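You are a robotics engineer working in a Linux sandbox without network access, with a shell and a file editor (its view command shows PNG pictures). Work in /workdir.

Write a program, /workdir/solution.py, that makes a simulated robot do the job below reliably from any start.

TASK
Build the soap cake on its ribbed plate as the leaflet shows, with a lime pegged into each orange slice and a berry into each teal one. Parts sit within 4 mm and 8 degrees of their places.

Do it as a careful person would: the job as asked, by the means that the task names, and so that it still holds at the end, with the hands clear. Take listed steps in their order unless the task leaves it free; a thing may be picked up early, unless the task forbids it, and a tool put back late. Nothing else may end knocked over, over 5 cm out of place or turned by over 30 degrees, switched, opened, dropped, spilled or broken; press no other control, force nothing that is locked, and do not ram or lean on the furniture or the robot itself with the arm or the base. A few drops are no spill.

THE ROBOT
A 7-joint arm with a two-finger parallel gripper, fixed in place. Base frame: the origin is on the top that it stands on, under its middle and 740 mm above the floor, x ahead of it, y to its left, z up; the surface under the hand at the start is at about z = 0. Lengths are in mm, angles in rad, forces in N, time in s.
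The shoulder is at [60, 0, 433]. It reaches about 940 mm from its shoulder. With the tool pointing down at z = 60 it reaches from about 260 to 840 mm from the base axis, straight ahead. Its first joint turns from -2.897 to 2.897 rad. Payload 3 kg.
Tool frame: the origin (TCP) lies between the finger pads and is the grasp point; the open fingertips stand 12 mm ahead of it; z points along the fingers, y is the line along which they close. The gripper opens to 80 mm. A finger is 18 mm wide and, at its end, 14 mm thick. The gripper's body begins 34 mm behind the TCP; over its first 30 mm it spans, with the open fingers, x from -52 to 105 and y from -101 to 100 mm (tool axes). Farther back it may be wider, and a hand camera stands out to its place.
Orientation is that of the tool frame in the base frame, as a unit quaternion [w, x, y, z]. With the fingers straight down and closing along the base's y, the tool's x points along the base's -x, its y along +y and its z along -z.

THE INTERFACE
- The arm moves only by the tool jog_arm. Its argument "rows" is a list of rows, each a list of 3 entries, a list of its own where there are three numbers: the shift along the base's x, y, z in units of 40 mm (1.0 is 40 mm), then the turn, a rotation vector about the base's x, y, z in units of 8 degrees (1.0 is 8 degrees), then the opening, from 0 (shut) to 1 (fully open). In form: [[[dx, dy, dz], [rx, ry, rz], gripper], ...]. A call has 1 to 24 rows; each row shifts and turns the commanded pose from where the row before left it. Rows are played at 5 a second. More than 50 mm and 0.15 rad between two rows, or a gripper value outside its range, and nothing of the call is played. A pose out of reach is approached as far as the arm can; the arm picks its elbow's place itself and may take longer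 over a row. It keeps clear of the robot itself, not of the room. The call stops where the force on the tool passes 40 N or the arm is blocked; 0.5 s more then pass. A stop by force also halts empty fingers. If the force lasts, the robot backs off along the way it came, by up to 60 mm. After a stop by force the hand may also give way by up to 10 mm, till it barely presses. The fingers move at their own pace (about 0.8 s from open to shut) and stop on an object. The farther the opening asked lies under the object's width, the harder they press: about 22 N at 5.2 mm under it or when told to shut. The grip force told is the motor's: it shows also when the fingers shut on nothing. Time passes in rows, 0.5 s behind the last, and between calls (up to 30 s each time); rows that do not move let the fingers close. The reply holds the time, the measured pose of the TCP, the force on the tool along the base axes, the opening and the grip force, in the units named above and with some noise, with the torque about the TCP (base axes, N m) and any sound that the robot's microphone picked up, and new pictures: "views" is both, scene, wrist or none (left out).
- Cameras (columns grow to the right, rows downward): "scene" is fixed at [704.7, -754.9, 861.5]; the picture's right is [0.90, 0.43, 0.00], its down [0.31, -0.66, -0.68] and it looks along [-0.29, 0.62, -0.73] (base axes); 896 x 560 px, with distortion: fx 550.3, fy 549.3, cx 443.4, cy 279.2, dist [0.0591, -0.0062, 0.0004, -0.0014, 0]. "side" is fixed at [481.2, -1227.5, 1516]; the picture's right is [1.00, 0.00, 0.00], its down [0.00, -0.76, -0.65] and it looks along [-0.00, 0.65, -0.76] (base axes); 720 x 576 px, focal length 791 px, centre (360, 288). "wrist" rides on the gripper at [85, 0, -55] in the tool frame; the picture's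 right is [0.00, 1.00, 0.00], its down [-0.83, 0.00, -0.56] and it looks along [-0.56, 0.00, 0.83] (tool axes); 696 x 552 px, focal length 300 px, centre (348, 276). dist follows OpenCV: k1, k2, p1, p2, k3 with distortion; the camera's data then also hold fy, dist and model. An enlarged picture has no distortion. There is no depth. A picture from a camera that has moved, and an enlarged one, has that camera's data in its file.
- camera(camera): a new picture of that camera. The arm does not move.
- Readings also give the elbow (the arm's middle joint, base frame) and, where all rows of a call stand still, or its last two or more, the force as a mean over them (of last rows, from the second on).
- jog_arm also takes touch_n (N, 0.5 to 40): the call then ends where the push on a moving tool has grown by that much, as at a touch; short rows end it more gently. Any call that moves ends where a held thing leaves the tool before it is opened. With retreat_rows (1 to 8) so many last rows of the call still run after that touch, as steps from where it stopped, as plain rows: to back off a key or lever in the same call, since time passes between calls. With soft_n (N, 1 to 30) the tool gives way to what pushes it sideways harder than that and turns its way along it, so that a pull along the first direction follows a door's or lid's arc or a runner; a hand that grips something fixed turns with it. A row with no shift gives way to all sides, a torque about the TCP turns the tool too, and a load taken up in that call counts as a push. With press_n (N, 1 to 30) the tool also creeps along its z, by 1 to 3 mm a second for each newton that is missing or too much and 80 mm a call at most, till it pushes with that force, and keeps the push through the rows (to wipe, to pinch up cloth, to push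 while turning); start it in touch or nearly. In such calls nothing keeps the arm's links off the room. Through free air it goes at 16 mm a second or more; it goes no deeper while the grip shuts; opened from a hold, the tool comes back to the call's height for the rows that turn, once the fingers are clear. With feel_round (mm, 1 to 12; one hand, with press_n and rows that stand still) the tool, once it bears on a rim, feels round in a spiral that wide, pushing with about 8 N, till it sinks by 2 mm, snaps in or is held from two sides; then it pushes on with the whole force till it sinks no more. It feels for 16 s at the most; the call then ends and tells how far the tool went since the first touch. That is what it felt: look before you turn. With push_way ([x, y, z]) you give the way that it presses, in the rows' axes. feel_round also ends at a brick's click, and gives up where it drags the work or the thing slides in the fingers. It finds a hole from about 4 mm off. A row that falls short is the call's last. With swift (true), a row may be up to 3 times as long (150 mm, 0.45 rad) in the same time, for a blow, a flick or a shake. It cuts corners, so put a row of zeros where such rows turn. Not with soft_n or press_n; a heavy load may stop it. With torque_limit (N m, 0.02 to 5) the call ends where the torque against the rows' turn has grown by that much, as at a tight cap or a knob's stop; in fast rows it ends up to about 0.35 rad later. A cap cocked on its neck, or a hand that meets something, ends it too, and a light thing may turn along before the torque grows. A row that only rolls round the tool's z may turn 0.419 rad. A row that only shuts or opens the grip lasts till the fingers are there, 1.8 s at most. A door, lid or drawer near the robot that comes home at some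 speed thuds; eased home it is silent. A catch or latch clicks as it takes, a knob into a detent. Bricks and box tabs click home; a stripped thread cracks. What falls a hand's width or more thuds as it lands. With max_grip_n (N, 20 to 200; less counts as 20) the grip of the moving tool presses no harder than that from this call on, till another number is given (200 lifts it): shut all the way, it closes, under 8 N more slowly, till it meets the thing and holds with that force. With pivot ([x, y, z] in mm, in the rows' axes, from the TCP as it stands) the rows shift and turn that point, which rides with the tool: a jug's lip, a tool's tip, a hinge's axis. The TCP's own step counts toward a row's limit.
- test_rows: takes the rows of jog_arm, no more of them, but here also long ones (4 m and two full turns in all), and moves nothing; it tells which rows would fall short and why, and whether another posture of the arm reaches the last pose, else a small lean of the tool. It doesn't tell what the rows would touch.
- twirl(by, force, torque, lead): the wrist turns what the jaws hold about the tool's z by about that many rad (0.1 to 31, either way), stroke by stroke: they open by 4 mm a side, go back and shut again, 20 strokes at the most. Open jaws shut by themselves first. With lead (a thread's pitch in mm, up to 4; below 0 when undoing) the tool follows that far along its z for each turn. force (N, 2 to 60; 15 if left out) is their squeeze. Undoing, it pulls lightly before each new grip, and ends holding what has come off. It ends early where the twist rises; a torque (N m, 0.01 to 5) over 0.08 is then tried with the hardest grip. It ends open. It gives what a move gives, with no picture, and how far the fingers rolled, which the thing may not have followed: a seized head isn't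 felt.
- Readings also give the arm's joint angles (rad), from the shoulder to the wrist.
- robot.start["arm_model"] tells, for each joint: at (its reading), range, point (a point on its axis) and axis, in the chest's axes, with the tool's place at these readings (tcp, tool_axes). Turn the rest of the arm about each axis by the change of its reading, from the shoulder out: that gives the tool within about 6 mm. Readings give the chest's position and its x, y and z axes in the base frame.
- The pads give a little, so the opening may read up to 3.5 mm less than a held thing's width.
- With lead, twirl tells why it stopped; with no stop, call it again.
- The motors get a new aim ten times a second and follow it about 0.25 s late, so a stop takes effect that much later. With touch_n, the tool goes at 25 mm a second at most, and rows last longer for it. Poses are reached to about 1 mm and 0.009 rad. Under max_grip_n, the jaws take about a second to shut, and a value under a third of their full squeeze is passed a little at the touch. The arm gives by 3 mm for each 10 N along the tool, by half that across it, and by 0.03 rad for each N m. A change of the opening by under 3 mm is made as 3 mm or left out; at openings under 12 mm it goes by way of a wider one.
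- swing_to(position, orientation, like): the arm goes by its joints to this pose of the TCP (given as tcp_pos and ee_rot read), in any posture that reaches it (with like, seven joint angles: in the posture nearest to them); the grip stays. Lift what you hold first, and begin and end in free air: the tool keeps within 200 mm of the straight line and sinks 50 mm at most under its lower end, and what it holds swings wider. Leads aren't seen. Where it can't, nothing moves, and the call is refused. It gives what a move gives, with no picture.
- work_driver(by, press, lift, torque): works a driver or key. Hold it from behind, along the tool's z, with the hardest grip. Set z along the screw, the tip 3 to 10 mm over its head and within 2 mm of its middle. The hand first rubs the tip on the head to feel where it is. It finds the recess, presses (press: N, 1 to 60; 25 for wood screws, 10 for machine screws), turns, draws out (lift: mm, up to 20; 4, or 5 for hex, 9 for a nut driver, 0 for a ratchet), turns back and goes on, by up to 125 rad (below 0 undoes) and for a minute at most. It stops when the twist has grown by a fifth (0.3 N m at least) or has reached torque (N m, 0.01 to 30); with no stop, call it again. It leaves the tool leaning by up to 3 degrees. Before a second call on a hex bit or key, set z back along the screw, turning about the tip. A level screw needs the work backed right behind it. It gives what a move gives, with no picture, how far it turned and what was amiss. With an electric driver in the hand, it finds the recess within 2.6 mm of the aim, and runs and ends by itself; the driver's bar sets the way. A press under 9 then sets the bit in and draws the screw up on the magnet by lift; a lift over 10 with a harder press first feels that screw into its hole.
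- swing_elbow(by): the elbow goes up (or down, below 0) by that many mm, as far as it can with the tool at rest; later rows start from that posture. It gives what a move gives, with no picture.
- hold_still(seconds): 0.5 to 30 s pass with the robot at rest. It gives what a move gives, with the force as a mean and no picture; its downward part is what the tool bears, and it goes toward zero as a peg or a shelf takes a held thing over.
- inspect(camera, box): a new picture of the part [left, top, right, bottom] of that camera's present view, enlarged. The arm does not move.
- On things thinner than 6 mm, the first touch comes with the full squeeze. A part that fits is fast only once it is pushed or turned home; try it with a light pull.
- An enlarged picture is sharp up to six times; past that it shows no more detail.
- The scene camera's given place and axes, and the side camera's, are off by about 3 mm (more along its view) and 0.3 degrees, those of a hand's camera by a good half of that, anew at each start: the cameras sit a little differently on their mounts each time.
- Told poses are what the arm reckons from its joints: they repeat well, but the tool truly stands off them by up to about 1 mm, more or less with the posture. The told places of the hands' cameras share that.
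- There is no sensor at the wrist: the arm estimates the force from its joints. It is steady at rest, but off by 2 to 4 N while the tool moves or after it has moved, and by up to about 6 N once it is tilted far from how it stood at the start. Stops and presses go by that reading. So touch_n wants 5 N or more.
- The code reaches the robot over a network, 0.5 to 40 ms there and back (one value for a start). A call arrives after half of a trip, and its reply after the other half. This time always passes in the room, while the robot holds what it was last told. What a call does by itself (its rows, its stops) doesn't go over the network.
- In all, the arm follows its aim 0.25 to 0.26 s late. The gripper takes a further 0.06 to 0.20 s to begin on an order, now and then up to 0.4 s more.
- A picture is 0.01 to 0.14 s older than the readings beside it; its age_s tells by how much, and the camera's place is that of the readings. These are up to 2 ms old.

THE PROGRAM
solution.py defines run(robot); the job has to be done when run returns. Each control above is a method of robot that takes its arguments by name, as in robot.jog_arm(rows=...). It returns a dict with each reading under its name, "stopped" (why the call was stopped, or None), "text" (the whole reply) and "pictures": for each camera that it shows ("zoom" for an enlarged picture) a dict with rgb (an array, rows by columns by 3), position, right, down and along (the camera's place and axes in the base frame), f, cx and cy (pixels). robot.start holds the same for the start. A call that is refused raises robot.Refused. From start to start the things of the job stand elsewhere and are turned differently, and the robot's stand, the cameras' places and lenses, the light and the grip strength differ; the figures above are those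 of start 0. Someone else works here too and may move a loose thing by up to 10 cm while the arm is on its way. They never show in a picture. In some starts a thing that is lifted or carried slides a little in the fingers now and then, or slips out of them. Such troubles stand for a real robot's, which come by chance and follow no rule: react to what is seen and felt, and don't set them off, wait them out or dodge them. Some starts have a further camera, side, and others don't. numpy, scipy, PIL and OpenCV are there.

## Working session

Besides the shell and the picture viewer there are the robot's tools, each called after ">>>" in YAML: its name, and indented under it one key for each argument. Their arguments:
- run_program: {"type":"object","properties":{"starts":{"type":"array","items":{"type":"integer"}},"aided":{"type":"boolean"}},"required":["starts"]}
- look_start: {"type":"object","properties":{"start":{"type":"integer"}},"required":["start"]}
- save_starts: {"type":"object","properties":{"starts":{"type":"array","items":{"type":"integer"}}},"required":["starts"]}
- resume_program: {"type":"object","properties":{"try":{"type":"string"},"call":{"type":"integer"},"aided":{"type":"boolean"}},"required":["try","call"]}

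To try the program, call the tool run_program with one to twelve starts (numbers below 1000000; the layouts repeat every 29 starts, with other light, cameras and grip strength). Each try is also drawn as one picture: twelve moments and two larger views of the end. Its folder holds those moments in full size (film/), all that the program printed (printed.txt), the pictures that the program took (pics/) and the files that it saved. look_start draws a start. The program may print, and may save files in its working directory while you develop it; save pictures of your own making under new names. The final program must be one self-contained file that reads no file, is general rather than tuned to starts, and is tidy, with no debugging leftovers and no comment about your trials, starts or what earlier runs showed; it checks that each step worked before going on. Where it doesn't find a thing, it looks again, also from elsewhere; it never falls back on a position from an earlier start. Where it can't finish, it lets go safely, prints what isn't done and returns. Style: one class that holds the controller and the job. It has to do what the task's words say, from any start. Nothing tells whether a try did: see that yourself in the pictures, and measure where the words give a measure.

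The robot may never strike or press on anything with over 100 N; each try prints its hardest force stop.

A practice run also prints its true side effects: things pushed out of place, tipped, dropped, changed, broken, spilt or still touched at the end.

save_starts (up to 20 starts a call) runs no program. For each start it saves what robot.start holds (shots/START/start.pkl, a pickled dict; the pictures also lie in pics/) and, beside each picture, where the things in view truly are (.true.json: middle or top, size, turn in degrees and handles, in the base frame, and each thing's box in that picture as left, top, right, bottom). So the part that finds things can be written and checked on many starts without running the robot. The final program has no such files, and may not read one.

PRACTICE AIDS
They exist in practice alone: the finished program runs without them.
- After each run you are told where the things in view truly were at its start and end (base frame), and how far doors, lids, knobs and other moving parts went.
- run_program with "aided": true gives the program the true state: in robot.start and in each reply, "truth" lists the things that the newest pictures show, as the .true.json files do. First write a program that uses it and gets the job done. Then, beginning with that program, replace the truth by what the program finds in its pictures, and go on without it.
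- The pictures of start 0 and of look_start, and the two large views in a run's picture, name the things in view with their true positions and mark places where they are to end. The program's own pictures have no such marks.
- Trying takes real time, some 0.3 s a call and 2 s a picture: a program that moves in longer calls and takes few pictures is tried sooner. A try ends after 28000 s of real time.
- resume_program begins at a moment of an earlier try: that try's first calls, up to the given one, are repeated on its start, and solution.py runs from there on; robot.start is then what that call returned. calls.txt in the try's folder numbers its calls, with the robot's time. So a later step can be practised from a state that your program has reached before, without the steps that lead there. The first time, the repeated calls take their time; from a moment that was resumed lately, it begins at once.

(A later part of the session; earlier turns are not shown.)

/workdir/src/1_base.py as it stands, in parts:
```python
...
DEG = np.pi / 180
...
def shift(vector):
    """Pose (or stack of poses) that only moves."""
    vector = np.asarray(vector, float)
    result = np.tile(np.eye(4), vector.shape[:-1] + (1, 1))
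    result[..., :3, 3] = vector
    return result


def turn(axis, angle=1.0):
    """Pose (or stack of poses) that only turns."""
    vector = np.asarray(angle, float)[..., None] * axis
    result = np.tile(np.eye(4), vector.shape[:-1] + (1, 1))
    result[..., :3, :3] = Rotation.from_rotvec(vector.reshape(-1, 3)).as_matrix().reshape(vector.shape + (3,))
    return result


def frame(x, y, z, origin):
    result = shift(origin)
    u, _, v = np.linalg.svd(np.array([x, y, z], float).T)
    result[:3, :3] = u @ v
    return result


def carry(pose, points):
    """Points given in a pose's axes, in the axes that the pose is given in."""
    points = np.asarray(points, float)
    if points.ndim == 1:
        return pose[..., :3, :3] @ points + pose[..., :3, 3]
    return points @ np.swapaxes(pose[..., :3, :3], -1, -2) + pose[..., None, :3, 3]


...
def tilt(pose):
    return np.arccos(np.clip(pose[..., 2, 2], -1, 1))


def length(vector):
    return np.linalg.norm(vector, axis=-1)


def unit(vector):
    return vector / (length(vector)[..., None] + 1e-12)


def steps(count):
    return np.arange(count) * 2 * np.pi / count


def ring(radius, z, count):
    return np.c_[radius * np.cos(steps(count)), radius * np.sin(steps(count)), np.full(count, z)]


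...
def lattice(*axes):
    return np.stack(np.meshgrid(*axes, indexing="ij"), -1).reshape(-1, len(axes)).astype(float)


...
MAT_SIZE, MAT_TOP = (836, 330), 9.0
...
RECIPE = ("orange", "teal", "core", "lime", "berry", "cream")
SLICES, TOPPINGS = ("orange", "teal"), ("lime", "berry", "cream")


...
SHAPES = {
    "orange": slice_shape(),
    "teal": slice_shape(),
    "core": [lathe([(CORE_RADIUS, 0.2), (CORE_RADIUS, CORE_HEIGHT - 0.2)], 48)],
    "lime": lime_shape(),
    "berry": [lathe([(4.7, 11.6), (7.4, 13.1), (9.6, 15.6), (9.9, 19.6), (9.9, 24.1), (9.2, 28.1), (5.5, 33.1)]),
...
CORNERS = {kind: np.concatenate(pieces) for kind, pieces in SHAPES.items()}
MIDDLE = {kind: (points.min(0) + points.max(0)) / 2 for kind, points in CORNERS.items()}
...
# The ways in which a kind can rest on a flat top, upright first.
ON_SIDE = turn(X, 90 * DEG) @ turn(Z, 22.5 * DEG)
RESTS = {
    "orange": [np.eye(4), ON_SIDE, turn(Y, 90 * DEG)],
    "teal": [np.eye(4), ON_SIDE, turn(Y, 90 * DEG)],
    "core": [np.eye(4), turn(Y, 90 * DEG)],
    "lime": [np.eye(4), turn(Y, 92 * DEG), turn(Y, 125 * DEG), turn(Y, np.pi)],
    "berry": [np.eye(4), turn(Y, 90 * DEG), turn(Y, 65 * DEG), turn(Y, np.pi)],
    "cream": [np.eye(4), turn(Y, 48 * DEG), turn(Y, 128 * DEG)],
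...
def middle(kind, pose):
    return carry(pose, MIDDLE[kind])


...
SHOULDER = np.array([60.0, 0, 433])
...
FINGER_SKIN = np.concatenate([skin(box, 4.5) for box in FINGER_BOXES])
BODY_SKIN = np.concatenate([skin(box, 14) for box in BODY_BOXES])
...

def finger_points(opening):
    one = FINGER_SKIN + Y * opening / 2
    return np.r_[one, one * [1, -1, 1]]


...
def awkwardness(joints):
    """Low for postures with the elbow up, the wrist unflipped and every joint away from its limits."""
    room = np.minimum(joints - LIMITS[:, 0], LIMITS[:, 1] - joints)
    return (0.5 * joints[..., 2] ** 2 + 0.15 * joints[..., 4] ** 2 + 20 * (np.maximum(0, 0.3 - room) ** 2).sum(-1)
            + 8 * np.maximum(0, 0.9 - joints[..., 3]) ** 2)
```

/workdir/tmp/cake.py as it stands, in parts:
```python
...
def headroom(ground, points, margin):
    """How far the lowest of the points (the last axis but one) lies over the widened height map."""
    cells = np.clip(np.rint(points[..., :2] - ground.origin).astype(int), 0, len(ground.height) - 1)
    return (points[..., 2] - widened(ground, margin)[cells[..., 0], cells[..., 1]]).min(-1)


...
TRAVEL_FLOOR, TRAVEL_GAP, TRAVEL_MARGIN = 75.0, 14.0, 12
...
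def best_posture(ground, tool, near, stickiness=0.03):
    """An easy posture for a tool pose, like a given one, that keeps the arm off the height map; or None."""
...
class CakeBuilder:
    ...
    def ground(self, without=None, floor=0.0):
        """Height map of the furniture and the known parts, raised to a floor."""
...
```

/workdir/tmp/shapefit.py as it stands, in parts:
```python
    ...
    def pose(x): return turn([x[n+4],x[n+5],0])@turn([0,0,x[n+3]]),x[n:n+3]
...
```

```bash
cd /workdir; cat src/3_plan.py src/4_robot.py src/9_run.py; cat tmp/build.sh
```

```text
def blank_ground(centre, level):
    """A flat height map, a cell to the mm, with the robot's stand and column on it."""
    half = 750 if level == 0 else 1000
    ground = Record(origin=np.round(centre[:2]) - half, height=np.full((2 * half,) * 2, level, np.float32), grown={})
    paint(ground, lattice(*STAND))
    paint(ground, lathe([(80, 0), (80, 300)]) + SHOULDER * X)
    return ground


def slab(size, top):
    return lattice((-size[0] / 2, size[0] / 2), (-size[1] / 2, size[1] / 2), (0, top))


def leaflet_pieces(points):
    """From points of the leaflet: its plane (positive in front), and pieces that wrap it and bar the wall behind."""
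    if len(points) < 25:
        raise RuntimeError("the leaflet is not to be seen")
    centre = points.mean(0)
    normal = np.linalg.svd(points - centre, full_matrices=False)[2][2]
    normal = normal * np.sign(normal[2])
    across, front = unit(np.cross(Z, normal)), unit(normal * [1, 1, 0])
    slope = normal[2] / (normal @ front)
    low, high = np.percentile((points - centre) @ across, (0.5, 99.5))
    foot = frame(front, across, Z, centre * [1, 1, 0] + front * slope * centre[2])
    spare = max(20, LEAFLET_WIDTH - (high - low))
    back = -slope * LEAFLET_TOP
    sheet = [[x, y, z] for x, z in ((3, 0), (back + 3, LEAFLET_TOP), (back - 30, LEAFLET_TOP), (back - 30, 0))
             for y in (low - spare, high + spare)]
    wall = lattice((back - 260, back - 60), (-900, 900), (0, 900))
    return np.r_[normal, -normal @ centre], [carry(foot, sheet), carry(foot, wall)]


def in_sight(ground, place, eye):
    """Whether nothing but the thing at a place stands between it and an eye."""
    return headroom(ground, place + np.arange(45, 250, 3)[:, None] * unit(eye - place), 1) > 8


def worth_a_view(spot, eye, ground):
    way = unit(eye - spot.place)
    return (length(eye - spot.place) < 480 and way[2] > 0.5 and len(spot.views) < 4 and in_sight(ground, spot.place, eye)
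            and all(way @ unit(view.camera[:3, 3] - spot.place) < np.cos(14 * DEG) for view in spot.views))


def well_seen(spot):
    ways = np.array([unit(view.camera[:3, 3] - spot.place) for view in spot.views])
    return len(ways) > 2 and (ways @ ways.T).min() < np.cos(30 * DEG)


# ---------------------------------------------------------------- planning

GRIP_FORCE = 25
LEAFLET_WIDTH, LEAFLET_TOP = 420, 275
TRAVEL_FLOOR, TRAVEL_GAP, TRAVEL_MARGIN = 75.0, 14.0, 12


def cake_slots(plate):
    """The eighteen places of the cake; a topping's place is the hole of its base."""
    slots = [Record(kind=SLICES[index % 2], part=None, base=None,
                    pose=plate @ turn(Z, angle) @ shift([SLICE_RADIUS, 0, PLATE_FLOOR]))
             for index, angle in enumerate(steps(8))]
    slots.append(Record(kind="core", part=None, base=None, pose=plate @ shift(Z * PLATE_FLOOR)))
    topping = {"orange": "lime", "teal": "berry", "core": "cream"}
    return slots + [Record(kind=topping[base.kind], part=None, base=base,
                           pose=base.pose @ shift(HOLES[base.kind] - Z * PEG_LENGTH) @ turn(Z, np.pi / 2))
                    for base in slots]


def best_posture(ground, tool, near, stickiness=0.03):
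    """An easy posture for a tool pose, like a given one, that keeps the arm off the height map; or None."""
    options = postures(tool)
    order = np.argsort(awkwardness(options) + stickiness * ((options - near) ** 2).sum(1))
    options = options[order[:120:6]]
    if len(options):
        clear = headroom(ground, arm_points(options), TRAVEL_MARGIN) > 8
        if clear.any():
            return options[clear.argmax()]
    return None


def way_is_clear(ground, start, goal, points):
    """Whether a swing keeps hand, load and arm over the height map; its ends may be tighter than its middle."""
    joints = np.linspace(start, goal, int(np.abs(goal - start).max() / 0.03) + 3)
    room = np.minimum(headroom(ground, carry(arm_frames(joints)[2], points), TRAVEL_MARGIN),
                      headroom(ground, arm_points(joints), TRAVEL_MARGIN) + 10)
    return room.min() > min(4, room[0] - 2, room[-1] - 2)


def find_way(ground, start, goal, points):
    """Postures that lead clear from one to another: straight, or by way of raised ones. None if there are none."""
    def raised(joints, z):
        tool = arm_frames(joints)[2]
        lifted = best_posture(ground, shift(Z * max(z - tool[2, 3], 0)) @ tool, joints, 3.0)
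        return joints if lifted is None else lifted

    def homed(joints):
        place = arm_frames(joints)[2][:3, 3] - SHOULDER
        return np.array([np.arctan2(place[1], place[0]), -0.2, 0, 2.4, 0, 0.94, joints[6]])

    def candidates():
        yield [goal]
        for z in (200, 300, 400):
            ends = [raised(start, z), raised(goal, z)]
            yield from ([ends[0], goal], [ends[1], goal], ends + [goal])
        yield [raised(start, 300), homed(start), homed(goal), raised(goal, 300), goal]

    for way in candidates():
        if all(way_is_clear(ground, a, b, points) for a, b in zip([start] + way, way)):
            return way
    return None


# ---------------------------------------------------------------- the controller

class CakeBuilder:
    """Drives the arm and does the job. A RuntimeError is a setback: the step is given up and planned anew."""

    def __init__(self, robot):
        self.robot, self.reading = robot, robot.start
        self.command = 80.0
        self.gains, self.correction = 1.0, np.eye(4)
        self.mount = np.linalg.inv(self.tool) @ make_view(robot.start["pictures"]["wrist"]).told
        self.plate = self.mat = self.leaflet = self.furniture = self.load = None
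        self.parts, self.slots = [], []

    # ------------------------------------------------------------ moving

    @property
    def tool(self):
        w, x, y, z = self.reading["ee_rot"]
        return frame(*Rotation.from_quat([x, y, z, w]).as_matrix().T, self.reading["tcp_pos"])

    @property
    def joints(self):
        return np.array(self.reading["joint angles"])

    def rest(self):
        self.reading = self.robot.hold_still(seconds=0.5)

        self.command = float(np.clip(opening, 0, 80))
        self.reading = self.robot.jog_arm(rows=[[[0, 0, 0], [0, 0, 0], self.command / 80]], max_grip_n=GRIP_FORCE)

    def rows_to(self, goal, step):
        move, twist = goal[:3, 3] - self.tool[:3, 3], turn_between(self.tool, goal)
        count = int(np.ceil(max(length(move) / step, length(twist) / 0.1, 1)))
        return [[(move / count / 40).tolist(), (twist / count / (8 * DEG)).tolist(), self.command / 80]] * count

    def glide(self, goal, step=30.0, **guard):
        """Moves straight to a pose by so many mm a row. False if the move was stopped on the way."""
        rows = self.rows_to(goal, step)
        for first in range(0, len(rows), 24):
            self.reading = self.robot.jog_arm(rows=rows[first:first + 24], **guard)
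            if self.reading["stopped"]:
                return False
        return True

    def swing(self, joints):
        """Goes to a posture in short stretches, so that the arm keeps to the way that was checked."""
        start = self.joints
        count = int(np.ceil(max((np.abs(joints - start) / [1, 1, 1, 1, 1.3, 1.3, 2]).max(), 0.1)))
        for waypoint in np.linspace(start, joints, count + 1)[1:]:
            tool = arm_frames(waypoint)[2]
            x, y, z, w = Rotation.from_matrix(tool[:3, :3]).as_quat()
            try:
                self.reading = self.robot.swing_to(position=tool[:3, 3].tolist(), orientation=[w, x, y, z],
                                                   like=waypoint.tolist())
            except self.robot.Refused as refusal:
                raise RuntimeError(f"the arm finds no way: {refusal}") from None
            if self.reading["stopped"]:
                raise RuntimeError(self.reading["stopped"])

    def ground(self, without=None, floor=0.0):
        """Height map of the furniture and the known parts, raised to a floor."""
        ground = Record(origin=self.furniture.origin, height=np.maximum(self.furniture.height, floor), grown={})
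        for part in self.parts:
            if part is not without and part.pose is not None:
                for piece in SHAPES[part.kind]:
                    paint(ground, carry(part.pose, piece))
        return ground

    def carried_points(self):
        """The hand and its load, in the tool frame."""
        points = [BODY_SKIN, finger_points(self.reading["width"])[::3]]
        return np.concatenate(points + ([carry(self.load.hold, CORNERS[self.load.kind])] if self.load else []))

    def travel(self, joints):
        """Rises clear of everything on the table, then swings to a posture by a way that stays clear."""
        ground, points = self.ground(floor=TRAVEL_FLOOR), self.carried_points()
        lift = TRAVEL_GAP - headroom(ground, carry(self.tool, points), TRAVEL_MARGIN)
        if lift > 3 and not self.glide(shift(Z * min(lift, 300)) @ self.tool):
            raise RuntimeError(self.reading["stopped"])
        way = find_way(ground, self.joints, joints, points)
        if way is None:
            raise RuntimeError("no clear way for the arm")
        for waypoint in way:
            self.swing(waypoint)

    # ------------------------------------------------------------ looking

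    def view_of(self, reply, name):
        view = make_view(reply["pictures"][name], self.gains)
        view.camera, view.tool = view.told @ self.correction, view.told @ np.linalg.inv(self.mount)
        view.opening = self.reading["width"]
        return view

    def look(self):
        return self.view_of(self.robot.camera(camera="wrist"), "wrist")

    def zoom(self, place, half):
        """An enlarged view of so many mm round a place, or None if the place is out of the picture."""
        wrist = self.robot.start["pictures"]["wrist"]
        size = np.array(wrist["rgb"].shape[1::-1])
        local = carry(np.linalg.inv(self.tool @ self.mount @ self.correction), place)
        pixel = local[:2] / max(local[2], 1) * wrist["f"] + [wrist["cx"], wrist["cy"]]
        if (pixel < 12).any() or (pixel > size - 12).any():
            return None
        reach = np.clip(wrist["f"] * half * length(local) / local[2] ** 2 / size[1], 1 / 12, 1 / 2) * size
        pixel = np.clip(pixel, reach, size - reach)
        box = np.r_[pixel - reach, pixel + reach].astype(int).tolist()
        return self.view_of(self.robot.inspect(camera="wrist", box=box), "zoom")

    def tour(self, target, count, distance, elevations=(45, 60, 75), spread=0.7):
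        """Brings the camera to rest at up to count places round a target, spread apart, yielding at each."""
        ground, sight = self.ground(floor=TRAVEL_FLOOR), self.ground()
        azimuth, elevation, lean = lattice(steps(16), np.array(elevations) * DEG, (-0.3, 0, 0.3)).T
        cameras = (shift(target) @ turn(Z, azimuth) @ turn(Y, np.pi / 2 - elevation) @ shift(Z * distance)
                   @ turn(Y, -lean) @ turn(X, np.pi) @ turn(Z, np.pi / 2))
        tools, ways = cameras @ np.linalg.inv(self.mount), unit(cameras[:, :3, 3] - target)
        costs = 0.5 * (np.pi - tilt(tools)) + 0.3 * np.abs(lean)
        costs += [0 if in_sight(sight, target, eye) else 3 for eye in cameras[:, :3, 3]]
        costs[headroom(ground, carry(tools, self.carried_points()[::3]), TRAVEL_MARGIN) < 2 * TRAVEL_GAP] = np.inf
        apart, failures = np.full(len(tools), spread), 0
        while count and failures < 4:
            turning = np.arccos(np.clip(((tools[:, :3, :3] * self.tool[:3, :3]).sum((1, 2)) - 1) / 2, -1, 1))
            total = costs - 3 * apart + 0.1 * turning + length(tools[:, :3, 3] - self.tool[:3, 3]) / 2000
            best = total.argmin()
            if not np.isfinite(total[best]):
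                return
            costs[best], joints = np.inf, best_posture(ground, tools[best], self.joints)
            if joints is None or awkwardness(joints) > 2.5:
                continue
            try:
                self.travel(joints)
            except RuntimeError:
                failures += 1
                continue
            self.rest()
            yield
            apart, count = np.minimum(apart, np.arccos(np.clip(ways @ ways[best], -1, 1))), count - 1

    # ------------------------------------------------------------ surveying the table

    def locate_plate(self):
        """The plate's rough place, from the fixed cameras and the hand's, which looks round if need be."""
        views = [make_view(picture) for picture in self.robot.start["pictures"].values()]
        self.furniture = blank_ground((0, 0), LEAFLET_TOP)
        centre = find_plate(views)
        for bearing in (0, 1, -1, 2, -2):
            if centre is None:
                for _ in self.tour(carry(turn(Z, bearing), 420 * X), 1, 480, (80,)):
                    centre = find_plate(views + [self.look()])
        if centre is None:
            raise RuntimeError("the plate is not to be seen")
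        return centre

    def survey(self):
        """Finds the furniture, calibrates the hand camera on the plate and lays out the cake's places."""
        centre = self.locate_plate()
        wide, close = [], []
        for _ in self.tour(centre + Z * RIB_TOP, 4, 460, (68, 75), 0.6):
            wide.append(self.look())
            close.append(self.zoom(centre + Z * RIB_TOP, 130))
        centre = find_plate(wide) if len(wide) > 1 else None
        if centre is None:
            raise RuntimeError("the hand camera does not find the plate")
        self.gains = 205 / plate_colour(close, centre)
        for view in wide + close:
            view.image = np.minimum(view.image * self.gains, 255).astype(np.uint8)
        self.correction, centre = calibrate(close, centre)
        self.map_furniture(wide, centre)
        close += [self.zoom(centre + Z * RIB_TOP, 110) for _ in self.tour(centre + Z * RIB_TOP, 3, 230, (55, 70), 1.1)]
        self.correction, centre = calibrate(close, centre)
        self.map_furniture(wide, centre)
        heading = rib_heading(close, centre)
        along_mat = np.arctan2(self.mat[1, 0], self.mat[0, 0])
        self.plate = shift(centre) @ turn(Z, heading + np.pi / 4 * np.round((along_mat - heading) / (np.pi / 4)))
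        self.slots = cake_slots(self.plate)
        self.study(self.new_spots(wide))

    def map_furniture(self, views, centre):
        """Puts the mat, the board, the plate, the leaflet and the wall behind it on the height map."""
        for view in views:
            view.camera = view.told @ self.correction
        dark = top_view(views, [-brightness(view) for view in views], centre, 560, 2, MAT_TOP)
        self.mat = find_rectangle(dark, MAT_SIZE, centre, 72)
        wood = top_view(views, [colour_mask(view, "wood") for view in views], centre, 560, 2, BOARD_TOP)
        on_mat = (np.abs(carry(np.linalg.inv(self.mat), wood.plane)[..., :2]) < np.array(MAT_SIZE) / 2).all(-1)
        thickest = cv2.GaussianBlur(wood.value * on_mat, (0, 0), 25).argmax()
        board = find_rectangle(wood, BOARD_SIZE, wood.plane.reshape(-1, 3)[thickest] * [1, 1, 0], 48)
        self.leaflet, sheet = leaflet_pieces(find_leaflet(views))
        self.furniture = blank_ground(centre, 0)
        for piece in sheet + [carry(self.mat, slab(MAT_SIZE, MAT_TOP)), carry(board, slab(BOARD_SIZE, BOARD_TOP))]:
            paint(self.furniture, piece)
        paint(self.furniture, centre + SHAPES["plate"][0])

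    def new_spots(self, views):
        """Patches of the parts' colours that no known part accounts for."""
        spots = []
        for kind in RECIPE:
            known = [middle(kind, part.pose) for part in self.parts if part.kind == kind and part.pose is not None]
            missing = sum(slot.kind == kind for slot in self.slots) - len(known)
            places = [place for place in (find_spots(views, kind, self.plate[:3, 3]) if missing > 0 else [])
                      if length(place - SHOULDER) < 1000 and self.leaflet @ np.r_[place, 1] > 4
                      and all(length((place - other)[:2]) > REACH[kind] for other in known)]
            spots += [Record(kind=kind, place=place, views=[]) for place in places[:missing + 1]]
        return spots

    def study(self, spots):
        """Takes enlarged views of spots from several sides and adds the parts recognised there."""
        pending = list(spots)
        while pending:
            first = min(pending, key=lambda spot: sum(min(length(spot.place - s.place), 250) for s in pending))
            sight = self.ground()
            for _ in self.tour(first.place, 3, 300):
                eye = (self.tool @ self.mount)[:3, 3]
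                for spot in pending:
                    if spot is first or worth_a_view(spot, eye, sight):
                        view = self.zoom(spot.place, REACH[spot.kind] + 25)
                        if view and not behind_hand(view, spot.place + skin([(-15, 15)] * 3, 15)).any():
                            spot.views.append(view)
            pending = [spot for spot in pending if spot is not first and not well_seen(spot)]
        found = [(*recognise(spot.views, spot.kind, spot.place), spot.kind) for spot in spots if len(spot.views) > 1]
        for pose, support, kind in sorted(found, key=lambda entry: -entry[1]):
            known = [part for part in self.parts if part.kind == kind and part.pose is not None]
            if (support > 0.45 and len(known) < sum(slot.kind == kind for slot in self.slots)
                    and all(length(middle(kind, pose) - middle(kind, part.pose)) > 15 for part in known)):
                self.parts.append(Record(kind=kind, pose=pose, slot=None, hold=None, support=support))


def run(robot):
    CakeBuilder(robot).build()
cat /workdir/src/*.py > /workdir/tmp/cake.py
```

View /workdir/start0/pics/000_scene.png

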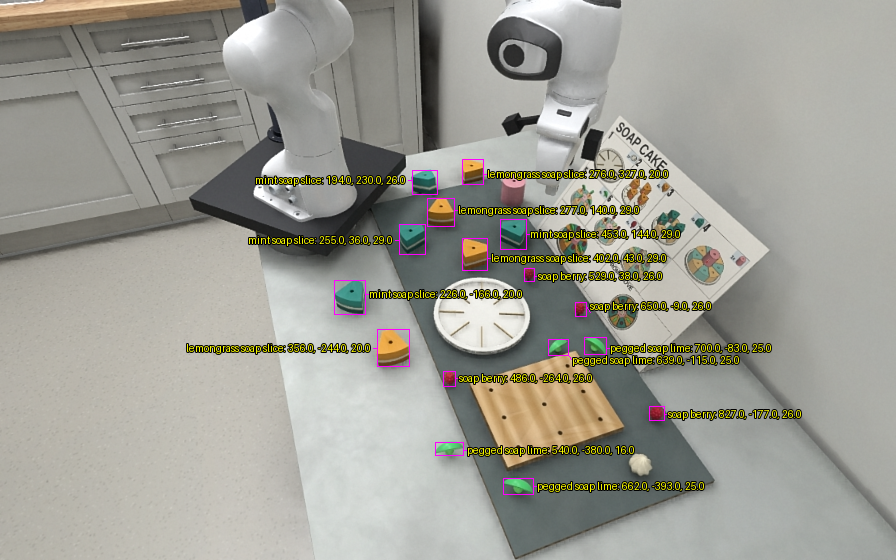

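```bash
cd /workdir; cat tmp/ev.py; cat tmp/truth.py; cat tmp/dev_survey.py; ls runs; ls runs/012_start2 | head -30; cat tmp/sheet.py
```

```text
import sys,time,glob,pickle,re; sys.path.insert(0,'/workdir/tmp')
from cake import *; from truth import truth
from PIL import Image
np.set_printoptions(precision=2,suppress=True,linewidth=200)
KIND={'lemongrass soap slice':'orange','mint soap slice':'teal','pegged soap lime':'lime','soap berry':'berry'}
def fat(v):
    if v.image.ndim<3: v.image=cv2.imdecode(v.image,1)
    return v
def surveys():
    out={}
    for f in sorted(glob.glob('/workdir/runs/*/survey.pkl')): out[int(re.search(r'start(\d+)',f)[1])]=f
    return dict(sorted(out.items()))
def load(s):
    d=pickle.load(open(surveys()[s],'rb'))
    for v in d['wide']+d['close']+d['fingers']+[v for x in d['spots'] for v in x.views]: fat(v)
    return Record(**d)
def compare(s,parts):
    rows=[]
    for t in truth(s%29):
        k=KIND[t['name']]; c=[p for p in parts if p.kind==k]
        if not c: rows.append((k,t,None,np.full(3,99.),99,99)); continue
        p=min(c,key=lambda p:length(middle(k,p.pose)-t['centre']))
        dy=(np.degrees(np.arctan2(p.pose[1,0],p.pose[0,0]))-t['yaw']); dy=(dy+90)%180-90 if k=='lime' else (dy+180)%360-180
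        rows.append((k,t,p,middle(k,p.pose)-t['centre'],np.degrees(tilt(p.pose))-t['tilt'],0 if k=='berry' or t['tilt']>30 else dy))
    return rows
def draw(v,items,colour=(255,0,255)):
    im=v.image.copy()
    for k,T in items:
        for P in SHAPES[k]:
            uv,d=project(v,carry(T,P))
            if d.min()>5: cv2.polylines(im,[(cv2.convexHull(np.clip(uv,-3000,3000).astype(np.float32))*16).astype(np.int32)],True,colour,1,cv2.LINE_AA,4)
    return im
def sheet(ims,cols,w,labels=None,out='/workdir/tmp/m0.png'):
    h=int(w*552/696); ims=[cv2.resize(i,(w,h),interpolation=cv2.INTER_AREA) for i in ims]
    for i,l in zip(ims,labels or []): cv2.putText(i,l,(3,14),0,.45,(255,255,0),1,cv2.LINE_AA)
    ims+=[np.zeros((h,w,3),np.uint8)]*(-len(ims)%cols)
    Image.fromarray(np.vstack([np.hstack(ims[i:i+cols]) for i in range(0,len(ims),cols)])).save(out)
if __name__=='__main__':
    s=int(sys.argv[1]); d=load(s)
    print('plate',d.plate[:2,3],np.degrees(np.arctan2(d.plate[1,0],d.plate[0,0])),'mat',carry(np.linalg.inv(d.plate),d.mat[:3,3]),np.degrees(np.arctan2(d.mat[1,0],d.mat[0,0])),'gains',d.gains,'corr',d.correction[:3,3],turn_between(np.eye(4),d.correction)*100,'leaf',d.leaflet)
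    for k,t,p,e,dt,dy in compare(s,d.parts): print(k,t['centre'],t['tilt'],e,round(dt,1),round(dy,1),p and round(p.support,2))
    for p in d.parts:
        if p.kind in('core','cream'): print(p.kind,p.pose[:3,3],np.degrees(tilt(p.pose)),p.support)
    print([(x.kind,len(x.views)) for x in d.spots])
    sheet([draw(v,[(p.kind,p.pose) for p in d.parts]) for v in d.wide]+[draw(v,[('plate',d.plate)]) for v in d.close[3:]],4,480)
import json,glob,pickle
def truth(s):
    out={}
    for f in sorted(glob.glob(f'/workdir/shots/{s}/pics/*.true.json')):
        for t in json.load(open(f))['things']:
            out[(t['name'],tuple(t['centre']))]=t
    return list(out.values())
import sys,os,time,pickle,re; sys.path.insert(0,'/workdir/tmp')
import cake; from cake import *
def slim(v): return Record(**{**vars(v),'masks':{},'outlines':{},'image':cv2.imencode('.png',v.image)[1]})
class Dev(CakeBuilder):
    def map_furniture(s,views,centre):
        s.wide=views; t=time.time(); super().map_furniture(views,centre); s.log.append(('map',round(time.time()-t,1),s.reading['t']))
    def study(s,spots):
        s.spots=spots; t=time.time(); super().study(spots); s.log.append(('study',len(spots),sum(len(x.views) for x in spots),round(time.time()-t,1),s.reading['t']))
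def run(robot):
    np.set_printoptions(precision=2,suppress=True,linewidth=200)
    t0=time.time(); b=Dev(robot); b.log=[]; b.spots=[]; b.wide=[]; C=[]; fingers=[]
    oc=cake.calibrate
    def cal(v,c):
        C[:]=v; t=time.time(); r=oc(v,c); b.log.append(('cal',round(time.time()-t,1))); return r
    cake.calibrate=cal
    try:
        b.survey()
        for _ in b.tour(b.plate[:3,3]+Z*25,1,190,(45,)):
            for w in (60,0):
                b.set_grip(w); fingers.append(b.view_of(robot.inspect(camera='wrist',box=[222,300,474,500]),'zoom'))
    finally:
        pickle.dump(dict(wide=[slim(v) for v in b.wide],close=[slim(v) for v in C],fingers=[slim(v) for v in fingers],spots=[Record(kind=x.kind,place=x.place,views=[slim(v) for v in x.views]) for x in b.spots],parts=b.parts,plate=b.plate,mat=b.mat,gains=b.gains,correction=b.correction,mount=b.mount,leaflet=b.leaflet),open('survey.pkl','wb'))
        print(len(b.parts),'parts',round(time.time()-t0),'s',b.log)
003_start3
004_start3
005_start3
006_start3
007_start3
008_start3
009_start3
010_start21
010_start24
011_start21
012_start0
012_start1
012_start12
012_start17
012_start2
012_start22
012_start24
012_start25
012_start27
012_start28
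012_start6
012_start7
calls.txt
film
film.png
pics
printed.txt
solution.py
survey.pkl
import sys,glob
from PIL import Image, ImageDraw
def sheet(F,out,w=480,cols=4):
    ims=[Image.open(f).convert('RGB') for f in F]; h=int(w*ims[0].size[1]/ims[0].size[0])
    S=Image.new('RGB',(w*cols,h*((len(F)+cols-1)//cols)))
    for i,(f,im) in enumerate(zip(F,ims)):
        im=im.resize((w,h),Image.LANCZOS); ImageDraw.Draw(im).text((4,4),f.split('/')[-1],fill=(255,0,255)); S.paste(im,((i%cols)*w,(i//cols)*h))
    S.save(out)
if __name__=='__main__':
    sheet(sys.argv[3:],'/workdir/tmp/m0.png',int(sys.argv[1]),int(sys.argv[2]))
```

```bash
cd /workdir; ls runs/003_start3/pics runs/004_start3/pics runs/005_start3/pics | grep -v json | head -80; ls tmp | head -100
```

```text
runs/003_start3/pics:
000_scene.png
000_side.png
000_wrist.png
001_zoom.png
002_zoom.png
003_zoom.png
004_zoom.png
005_zoom.png
006_zoom.png
007_zoom.png
008_zoom.png
009_zoom.png

runs/004_start3/pics:
000_scene.png
000_side.png
000_wrist.png
005_zoom.png
007_zoom.png
009_zoom.png
012_zoom.png
014_zoom.png
019_zoom.png
021_zoom.png
024_zoom.png
026_zoom.png
031_zoom.png
033_zoom.png
036_zoom.png
038_zoom.png
040_zoom.png
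045_zoom.png
048_zoom.png
052_zoom.png
055_zoom.png
057_zoom.png
062_zoom.png
066_zoom.png
068_wrist.png

runs/005_start3/pics:
000_scene.png
000_side.png
000_wrist.png
__pycache__
build.sh
bundle.py
cake.py
cal.py
cal0.pkl
cal1.pkl
cal12.pkl
cal17.pkl
cal2.pkl
cal2.py
cal21.pkl
cal22.pkl
cal24.pkl
cal25.pkl
cal27.pkl
cal28.pkl
cal6.pkl
cal7.pkl
dev_survey.py
ev.py
ev2.py
ev3.py
geo.py
he3.npy
he_all.pkl
kin.py
m0.png
m1.png
m2.png
mot.py
shapefit.py
sheet.py
t_plate.py
truth.py
vis.py
```

```bash
cd /workdir; python3 tmp/sheet.py 400 4 runs/003_start3/pics/00[1-8]_zoom.png runs/004_start3/pics/0{05,12,19,24,31,38,45,52}_zoom.png
```

```text
(no output)
```

View /workdir/tmp/m0.png

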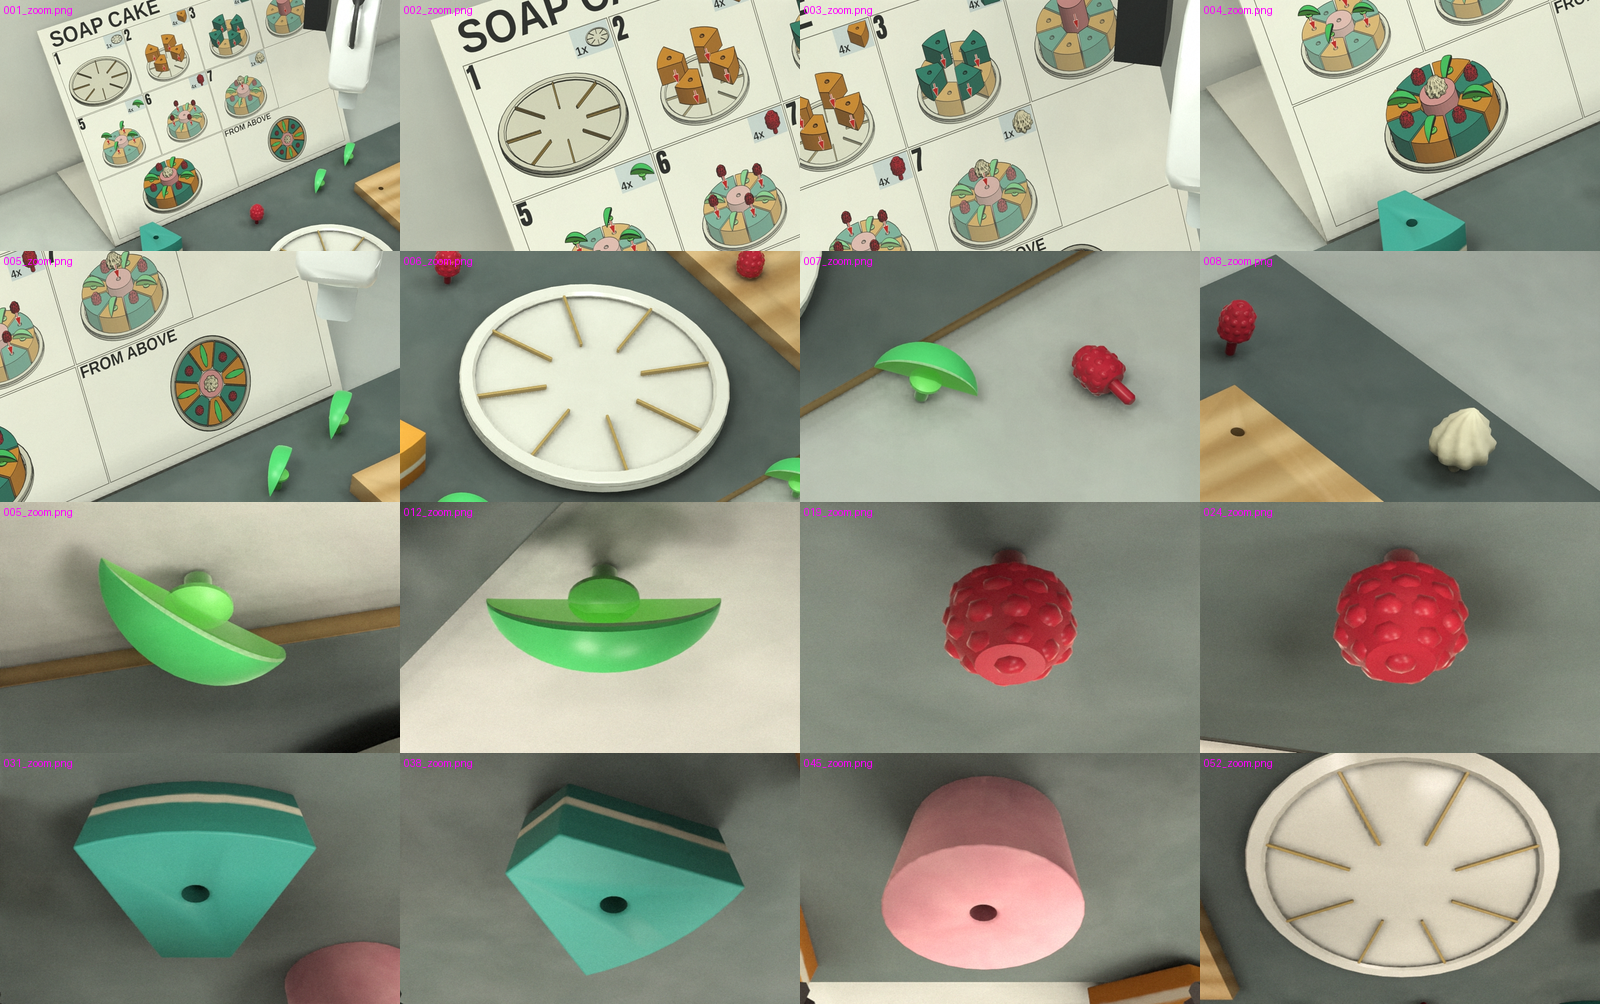

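```bash
cd /workdir; python3 - <<'EOF'
import re
b=open('src/1_base.py').read()
b=b.replace('''def finger_points(opening):
    one = FINGER_SKIN + Y * opening / 2
    return np.r_[one, one * [1, -1, 1]]
''','''def finger_points(opening, stride=1):
    one = FINGER_SKIN[::stride] + Y * np.asarray(opening)[..., None, None] / 2
    return np.concatenate([one, one * [1, -1, 1]], -2)


def hand_points(width, load):
    """The hand and the points of its load, in the tool frame."""
    return np.concatenate([BODY_SKIN, finger_points(width, 3), np.reshape(load, (-1, 3))])
''')
b=b.replace('''RESTS = {
    "orange": [np.eye(4), ON_SIDE, turn(Y, 90 * DEG)],
    "teal": [np.eye(4), ON_SIDE, turn(Y, 90 * DEG)],
''','''RESTS = {
    "orange": SLICE_RESTS,
    "teal": SLICE_RESTS,
''')
b=b.replace('''ON_SIDE = turn(X, 90 * DEG) @ turn(Z, 22.5 * DEG)
''','''SLICE_RESTS = [np.eye(4), turn(Y, 90 * DEG), turn(Y, -90 * DEG), turn(X, 90 * DEG) @ turn(Z, 22.5 * DEG)]
''')
b=b.replace('''"berry": [np.eye(4), turn(Y, 90 * DEG), turn(Y, 65 * DEG), turn(Y, np.pi)],''','''"berry": [np.eye(4), turn(Y, 65 * DEG), turn(Y, 90 * DEG), turn(Y, np.pi)],''')
b=b.replace('''SLICES, TOPPINGS = ("orange", "teal"), ("lime", "berry", "cream")
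''','''SLICES, TOPPINGS, ROUND = ("orange", "teal"), ("lime", "berry", "cream"), ("core", "berry", "cream")
''')
open('src/1_base.py','w').write(b)
EOF
cat > src/35_grasp.py <<'EOF'
# ---------------------------------------------------------------- planning grasps

def pinches(kind):
    """Lines along which a kind can be pinched: their middle, direction, width and cost."""
    if kind in SLICES:
        lines = [((0, 0), X, 52.7, 0), ((20.7, 0), Y, 59, 1),
                 ((10.3, 4.3), (0.382, 0.924, 0), 54.5, 0.6), ((10.3, -4.3), (0.382, -0.924, 0), 54.5, 0.6)]
        levels = ((24.5, 0), (31, 0.2), (34.5, 0.5), (12, 0.6))
        return [((*place, z), axis, width, cost + extra) for place, axis, width, cost in lines
                for z, extra in levels] + [((4, 0, 20), Z, 39.6, 0.3)]
    if kind == "lime":
        return [((0, 0, 28.5), X, 12.9, 0), ((0, 0, 14.5), Y, 46.1, 1), ((0, 0, 16), Z, 32.2, 1)]
    heights, width = {"core": ((51.7, 29), 54.3), "berry": ((22.5,), 19.8), "cream": ((19,), 32)}[kind]
    lines = [((0, 0, z), axis, width, 0) for z in heights for axis in ring(1, 0, 20)[:10]]
    return lines + [((0, 0, 16.5), Z, 33, 1.5)] * (kind == "berry")


def grasp_table(kind):
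    """The ways to hold a kind: its pose in the tool frame, the width between the pads, and a cost."""
    spots = lattice((-5, 0, 5), [0], (0, 3.5, 6, 8.5))
    tables = []
    for centre, axis, width, cost in pinches(kind):
        for closing in (unit(np.array(axis)), -unit(np.array(axis))):
            along = X if abs(closing[2]) > 0.5 else -Z
            tools = frame(np.cross(closing, along), closing, along, centre) @ turn(Y, steps(48))[:, None] @ shift(-spots)
            costs = np.tile(cost + (length(spots - 3.5 * Z) / 7) ** 2, 48)
            tables.append((np.linalg.inv(tools.reshape(-1, 4, 4)), np.full(len(costs), width), costs))
    holds, widths, costs = map(np.concatenate, zip(*tables))
    fits = (holds[:, 2, :3] @ CORNERS[kind].T).min(1) + holds[:, 2, 3] > -28
    return holds[fits], widths[fits], costs[fits]


GRASPS = {kind: grasp_table(kind) for kind in RECIPE}


def hand_room(ground, tools, opening, margin, stride=1):
    """How far the hand stays over the height map; its body keeps farther off than its fingers."""
    return np.minimum(headroom(ground, carry(tools, finger_points(opening, stride)), margin),
                      headroom(ground, carry(tools, BODY_SKIN[::2 * stride - 1]), margin + 5) - 1)


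def lean_cost(tools):
    """Grows as the hand leans, most where one finger or the camera gets low."""
    lean, slant, camera_dip = np.pi - tilt(tools), np.abs(tools[..., 2, 1]), np.maximum(-tools[..., 2, 0], 0)
    cost = (lean / (45 * DEG)) ** 2 + (slant / 0.3) ** 2 + 0.6 * camera_dip
    return np.where((lean < 66 * DEG) & (slant < 0.43), cost, np.inf)


def rough_costs(maps, tools, widths, drop):
    """Quick costs of hand poses, infinite for those that are plainly blocked or out of reach."""
    span = carry(tools, -207 * Z) - SHOULDER
    axial = (span * tools[:, :3, 2]).sum(1)
    stretch = np.hypot(axial, np.sqrt(length(span) ** 2 - axial ** 2) - 88)
    facing = (unit(span * [1, 1, 0]) * tools[:, :3, 0]).sum(1)
    costs = lean_cost(tools) + (np.maximum(stretch - 675, 0) / 22) ** 2 + 0.05 * (1 + facing)
    costs[stretch > 714] = np.inf
    for failed in maps.failed:
        costs += 2.0 * (length(carry(tools, 40 * np.eye(3)) - carry(failed, 40 * np.eye(3))).max(1) < 18)
    hopeful = np.flatnonzero(np.isfinite(costs))
    widths = np.broadcast_to(widths, costs.shape)[hopeful]
    room = hand_room(maps.low, tools[hopeful], widths + 6, 2, 7)
    costs[hopeful[room < FINGER_GAP - drop]] = np.inf
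    return costs


def approach(maps, tool, width, load, drop):
    """How the hand comes straight down to a pose, or to within a drop of it; None if it cannot."""
    options = []
    for cost, margin, gap in ((0, 7, 26), (0.15, 6, 14), (0.5, 4, 10), (1.0, 2, 8)):
        opening = min(width + gap, 80)
        raised = max(FINGER_GAP - hand_room(maps.low, tool, np.array([width, opening]), margin).min(), 0)
        # A slanted pair of fingers needs a wider opening to pass the part.
        needed = 6 + 2 * (12 - load[:, 2].min()) * abs(tool[2, 1] / tool[2, 2])
        if raised <= drop and opening - width >= needed:
            options.append((cost + 0.15 * raised, opening, raised))
    if not options:
        return None
    cost, opening, raised = min(options)
    tool = shift(Z * raised) @ tool
    joints = best_posture(maps.low, tool, maps.near)
    if joints is None:
        return None
    lift = max(HOVER, TRAVEL_GAP - headroom(maps.high, carry(tool, hand_points(width, load)), TRAVEL_MARGIN))
    hover = best_posture(maps.high, shift(Z * lift) @ tool, joints, 3.0)
    if hover is None or np.abs(hover - joints).max() > 0.7:
        return None
    return Record(tool=tool, opening=opening, raised=raised, hover=hover, cost=cost + 0.5 * awkwardness(joints))


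def best_delivery(maps, kind, hold, width, goals, drop):
    """The cheapest approach that brings a held part to one of the goals, or None."""
    tools, load, best = goals @ np.linalg.inv(hold), carry(hold, CORNERS[kind]), None
    costs = rough_costs(maps, tools, width, drop)
    for index in np.argsort(costs)[:min(24, np.isfinite(costs).sum())]:
        if best and costs[index] > best.cost - 0.1:
            break
        option = approach(maps, tools[index], width, load, drop)
        if option and (best is None or option.cost + costs[index] < best.cost):
            best = option
            best.cost, best.goal = option.cost + costs[index], goals[index]
    return best


def best_pick(maps, kind, pose, goals, drop, good_enough=0.3):
    """The cheapest approach to a part with a grasp that can also bring it to one of the goals, or None."""
    holds, widths, costs = GRASPS[kind]
    tools = pose @ np.linalg.inv(holds)
    later = lean_cost(goals[0] @ np.linalg.inv(holds))
    usable = np.isfinite(later + lean_cost(tools))
    holds, widths, tools, later = holds[usable], widths[usable], tools[usable], later[usable]
    costs = costs[usable] + rough_costs(maps, tools, widths, 0)
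    best, patience = None, 400
    for index in np.argsort(costs + later)[:np.isfinite(costs).sum()]:
        patience -= 1 if best is None else 10
        if patience < 0 or best and costs[index] + later[index] > best.cost - good_enough:
            break
        pick = approach(maps, tools[index], widths[index], carry(holds[index], CORNERS[kind]), 0)
        delivery = pick and best_delivery(maps, kind, holds[index], widths[index], goals, drop)
        if delivery and (best is None or costs[index] + pick.cost + delivery.cost < best.cost):
            best = pick
            best.cost, best.hold, best.width = costs[index] + pick.cost + delivery.cost, holds[index], widths[index]
    return best


def free_spots(ground):
    """A few places on the mat, within easy reach and with the most room round them."""
    level = ground.height[::5, ::5]
    places = ground.origin + 5 * np.moveaxis(np.indices(level.shape), 0, -1)
    flat, room = (5 * cv2.distanceTransform(mask.astype(np.uint8), cv2.DIST_L2, 5)
                  for mask in (level == MAT_TOP, level <= MAT_TOP))
    score = np.minimum(room, 130) - 0.5 * np.maximum(np.abs(length(places - SHOULDER[:2]) - 470) - 100, 0)
    score[flat < 42] = -np.inf
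    spots = []
    while len(spots) < 3 and np.isfinite(score.max()):
        spots.append(np.r_[places.reshape(-1, 2)[score.argmax()], MAT_TOP])
        score[length(places - spots[-1][:2]) < 70] = -np.inf
    return np.array(spots).reshape(-1, 3)


def resting_poses(kind, rest, spots):
    """Poses of a part that rests in a given way on one of the spots, with several headings."""
    lying = rest @ shift(-MIDDLE[kind])
    lying = shift(-Z * carry(lying, CORNERS[kind])[:, 2].min()) @ lying
    return (shift(spots)[:, None] @ turn(Z, steps(8)) @ lying).reshape(-1, 4, 4)


def variants(kind, pose):
    """The poses in which a part looks the same as in the given one."""
    return pose @ turn(Z, steps(36 if kind in ROUND else 2 if kind == "lime" else 1))


def sits_in(part, slot):
    return (part.kind == slot.kind and length(middle(part.kind, part.pose) - middle(slot.kind, slot.pose)) < 3
            and tilt(part.pose) < 6 * DEG
            and (variants(slot.kind, slot.pose)[:, :3, 0] @ part.pose[:3, 0]).max() > np.cos(6 * DEG))


def is_vacant(ground, slot):
    body = SHAPES[slot.kind][0]
    inner = np.concatenate([body * [share, share, 1] for share in (0.1, 0.35, 0.6, 0.8)])
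    return headroom(ground, carry(slot.pose, inner), 0) > -6


EOF
python3 - <<'EOF'
p=open('/workdir/src/3_plan.py').read()
p=p.replace("TRAVEL_FLOOR, TRAVEL_GAP, TRAVEL_MARGIN = 75.0, 14.0, 12\n","TRAVEL_FLOOR, TRAVEL_GAP, TRAVEL_MARGIN = 75.0, 14.0, 12\nFINGER_GAP, HOVER = 1.5, 48.0\n")
open('/workdir/src/3_plan.py','w').write(p)
EOF
mv src/35_grasp.py src/4_grasp.py; mv src/4_robot.py src/5_robot.py; ls src; sh tmp/build.sh; cd tmp; time python3 -c "
from cake import *
print(len(FINGER_SKIN),len(BODY_SKIN),{k:len(v[0]) for k,v in GRASPS.items()})"; cat ev2.py
```

```text
1_base.py
2_vision.py
3_plan.py
4_grasp.py
5_robot.py
9_run.py
328 922 {'orange': 10686, 'teal': 10686, 'core': 9240, 'lime': 3438, 'berry': 12672, 'cream': 11520}
from ev import *
E={}
for s in (map(int,sys.argv[1:]) if sys.argv[1:] else surveys()):
    d=load(s); t0=time.time(); parts=[]
    for x in d.spots:
        if len(x.views)>1:
            T,sup=recognise(x.views,x.kind,x.place)
            if T is not None: parts.append(Record(kind=x.kind,pose=T,support=sup))
    good=[p for p in parts if p.support>.45]; R=compare(s,good); e=np.array([r[3] for r in R])
    print(s,'n',len(good),'t',round(time.time()-t0),'mean',e.mean(0),'sd',e.std(0),'minsup',round(min(p.support for p in good),2),'rej',[(p.kind,round(p.support,2)) for p in parts if .2<p.support<=.45],'corr',d.correction[:3,3],'g',d.gains)
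    for k,t,p,e,dt,dy in R:
        if abs(e).max()>2.5 or abs(dt)>3 or abs(dy)>2 or p.support<.6: print('     ',k,t['centre'],t['tilt'],e,round(dt,1),round(dy,1),p and round(p.support,2))
        if p: E.setdefault(k,[]).append([*e,p.support])
    print('     ',[(p.kind,p.pose[:3,3].round(),int(np.degrees(tilt(p.pose))),round(float(p.support),2)) for p in good if p.kind in('core','cream')])
for k,v in E.items(): print(k,np.mean(v,0),np.std(v,0))
real	0m0.706s
user	0m0.835s
sys	0m0.112s
```

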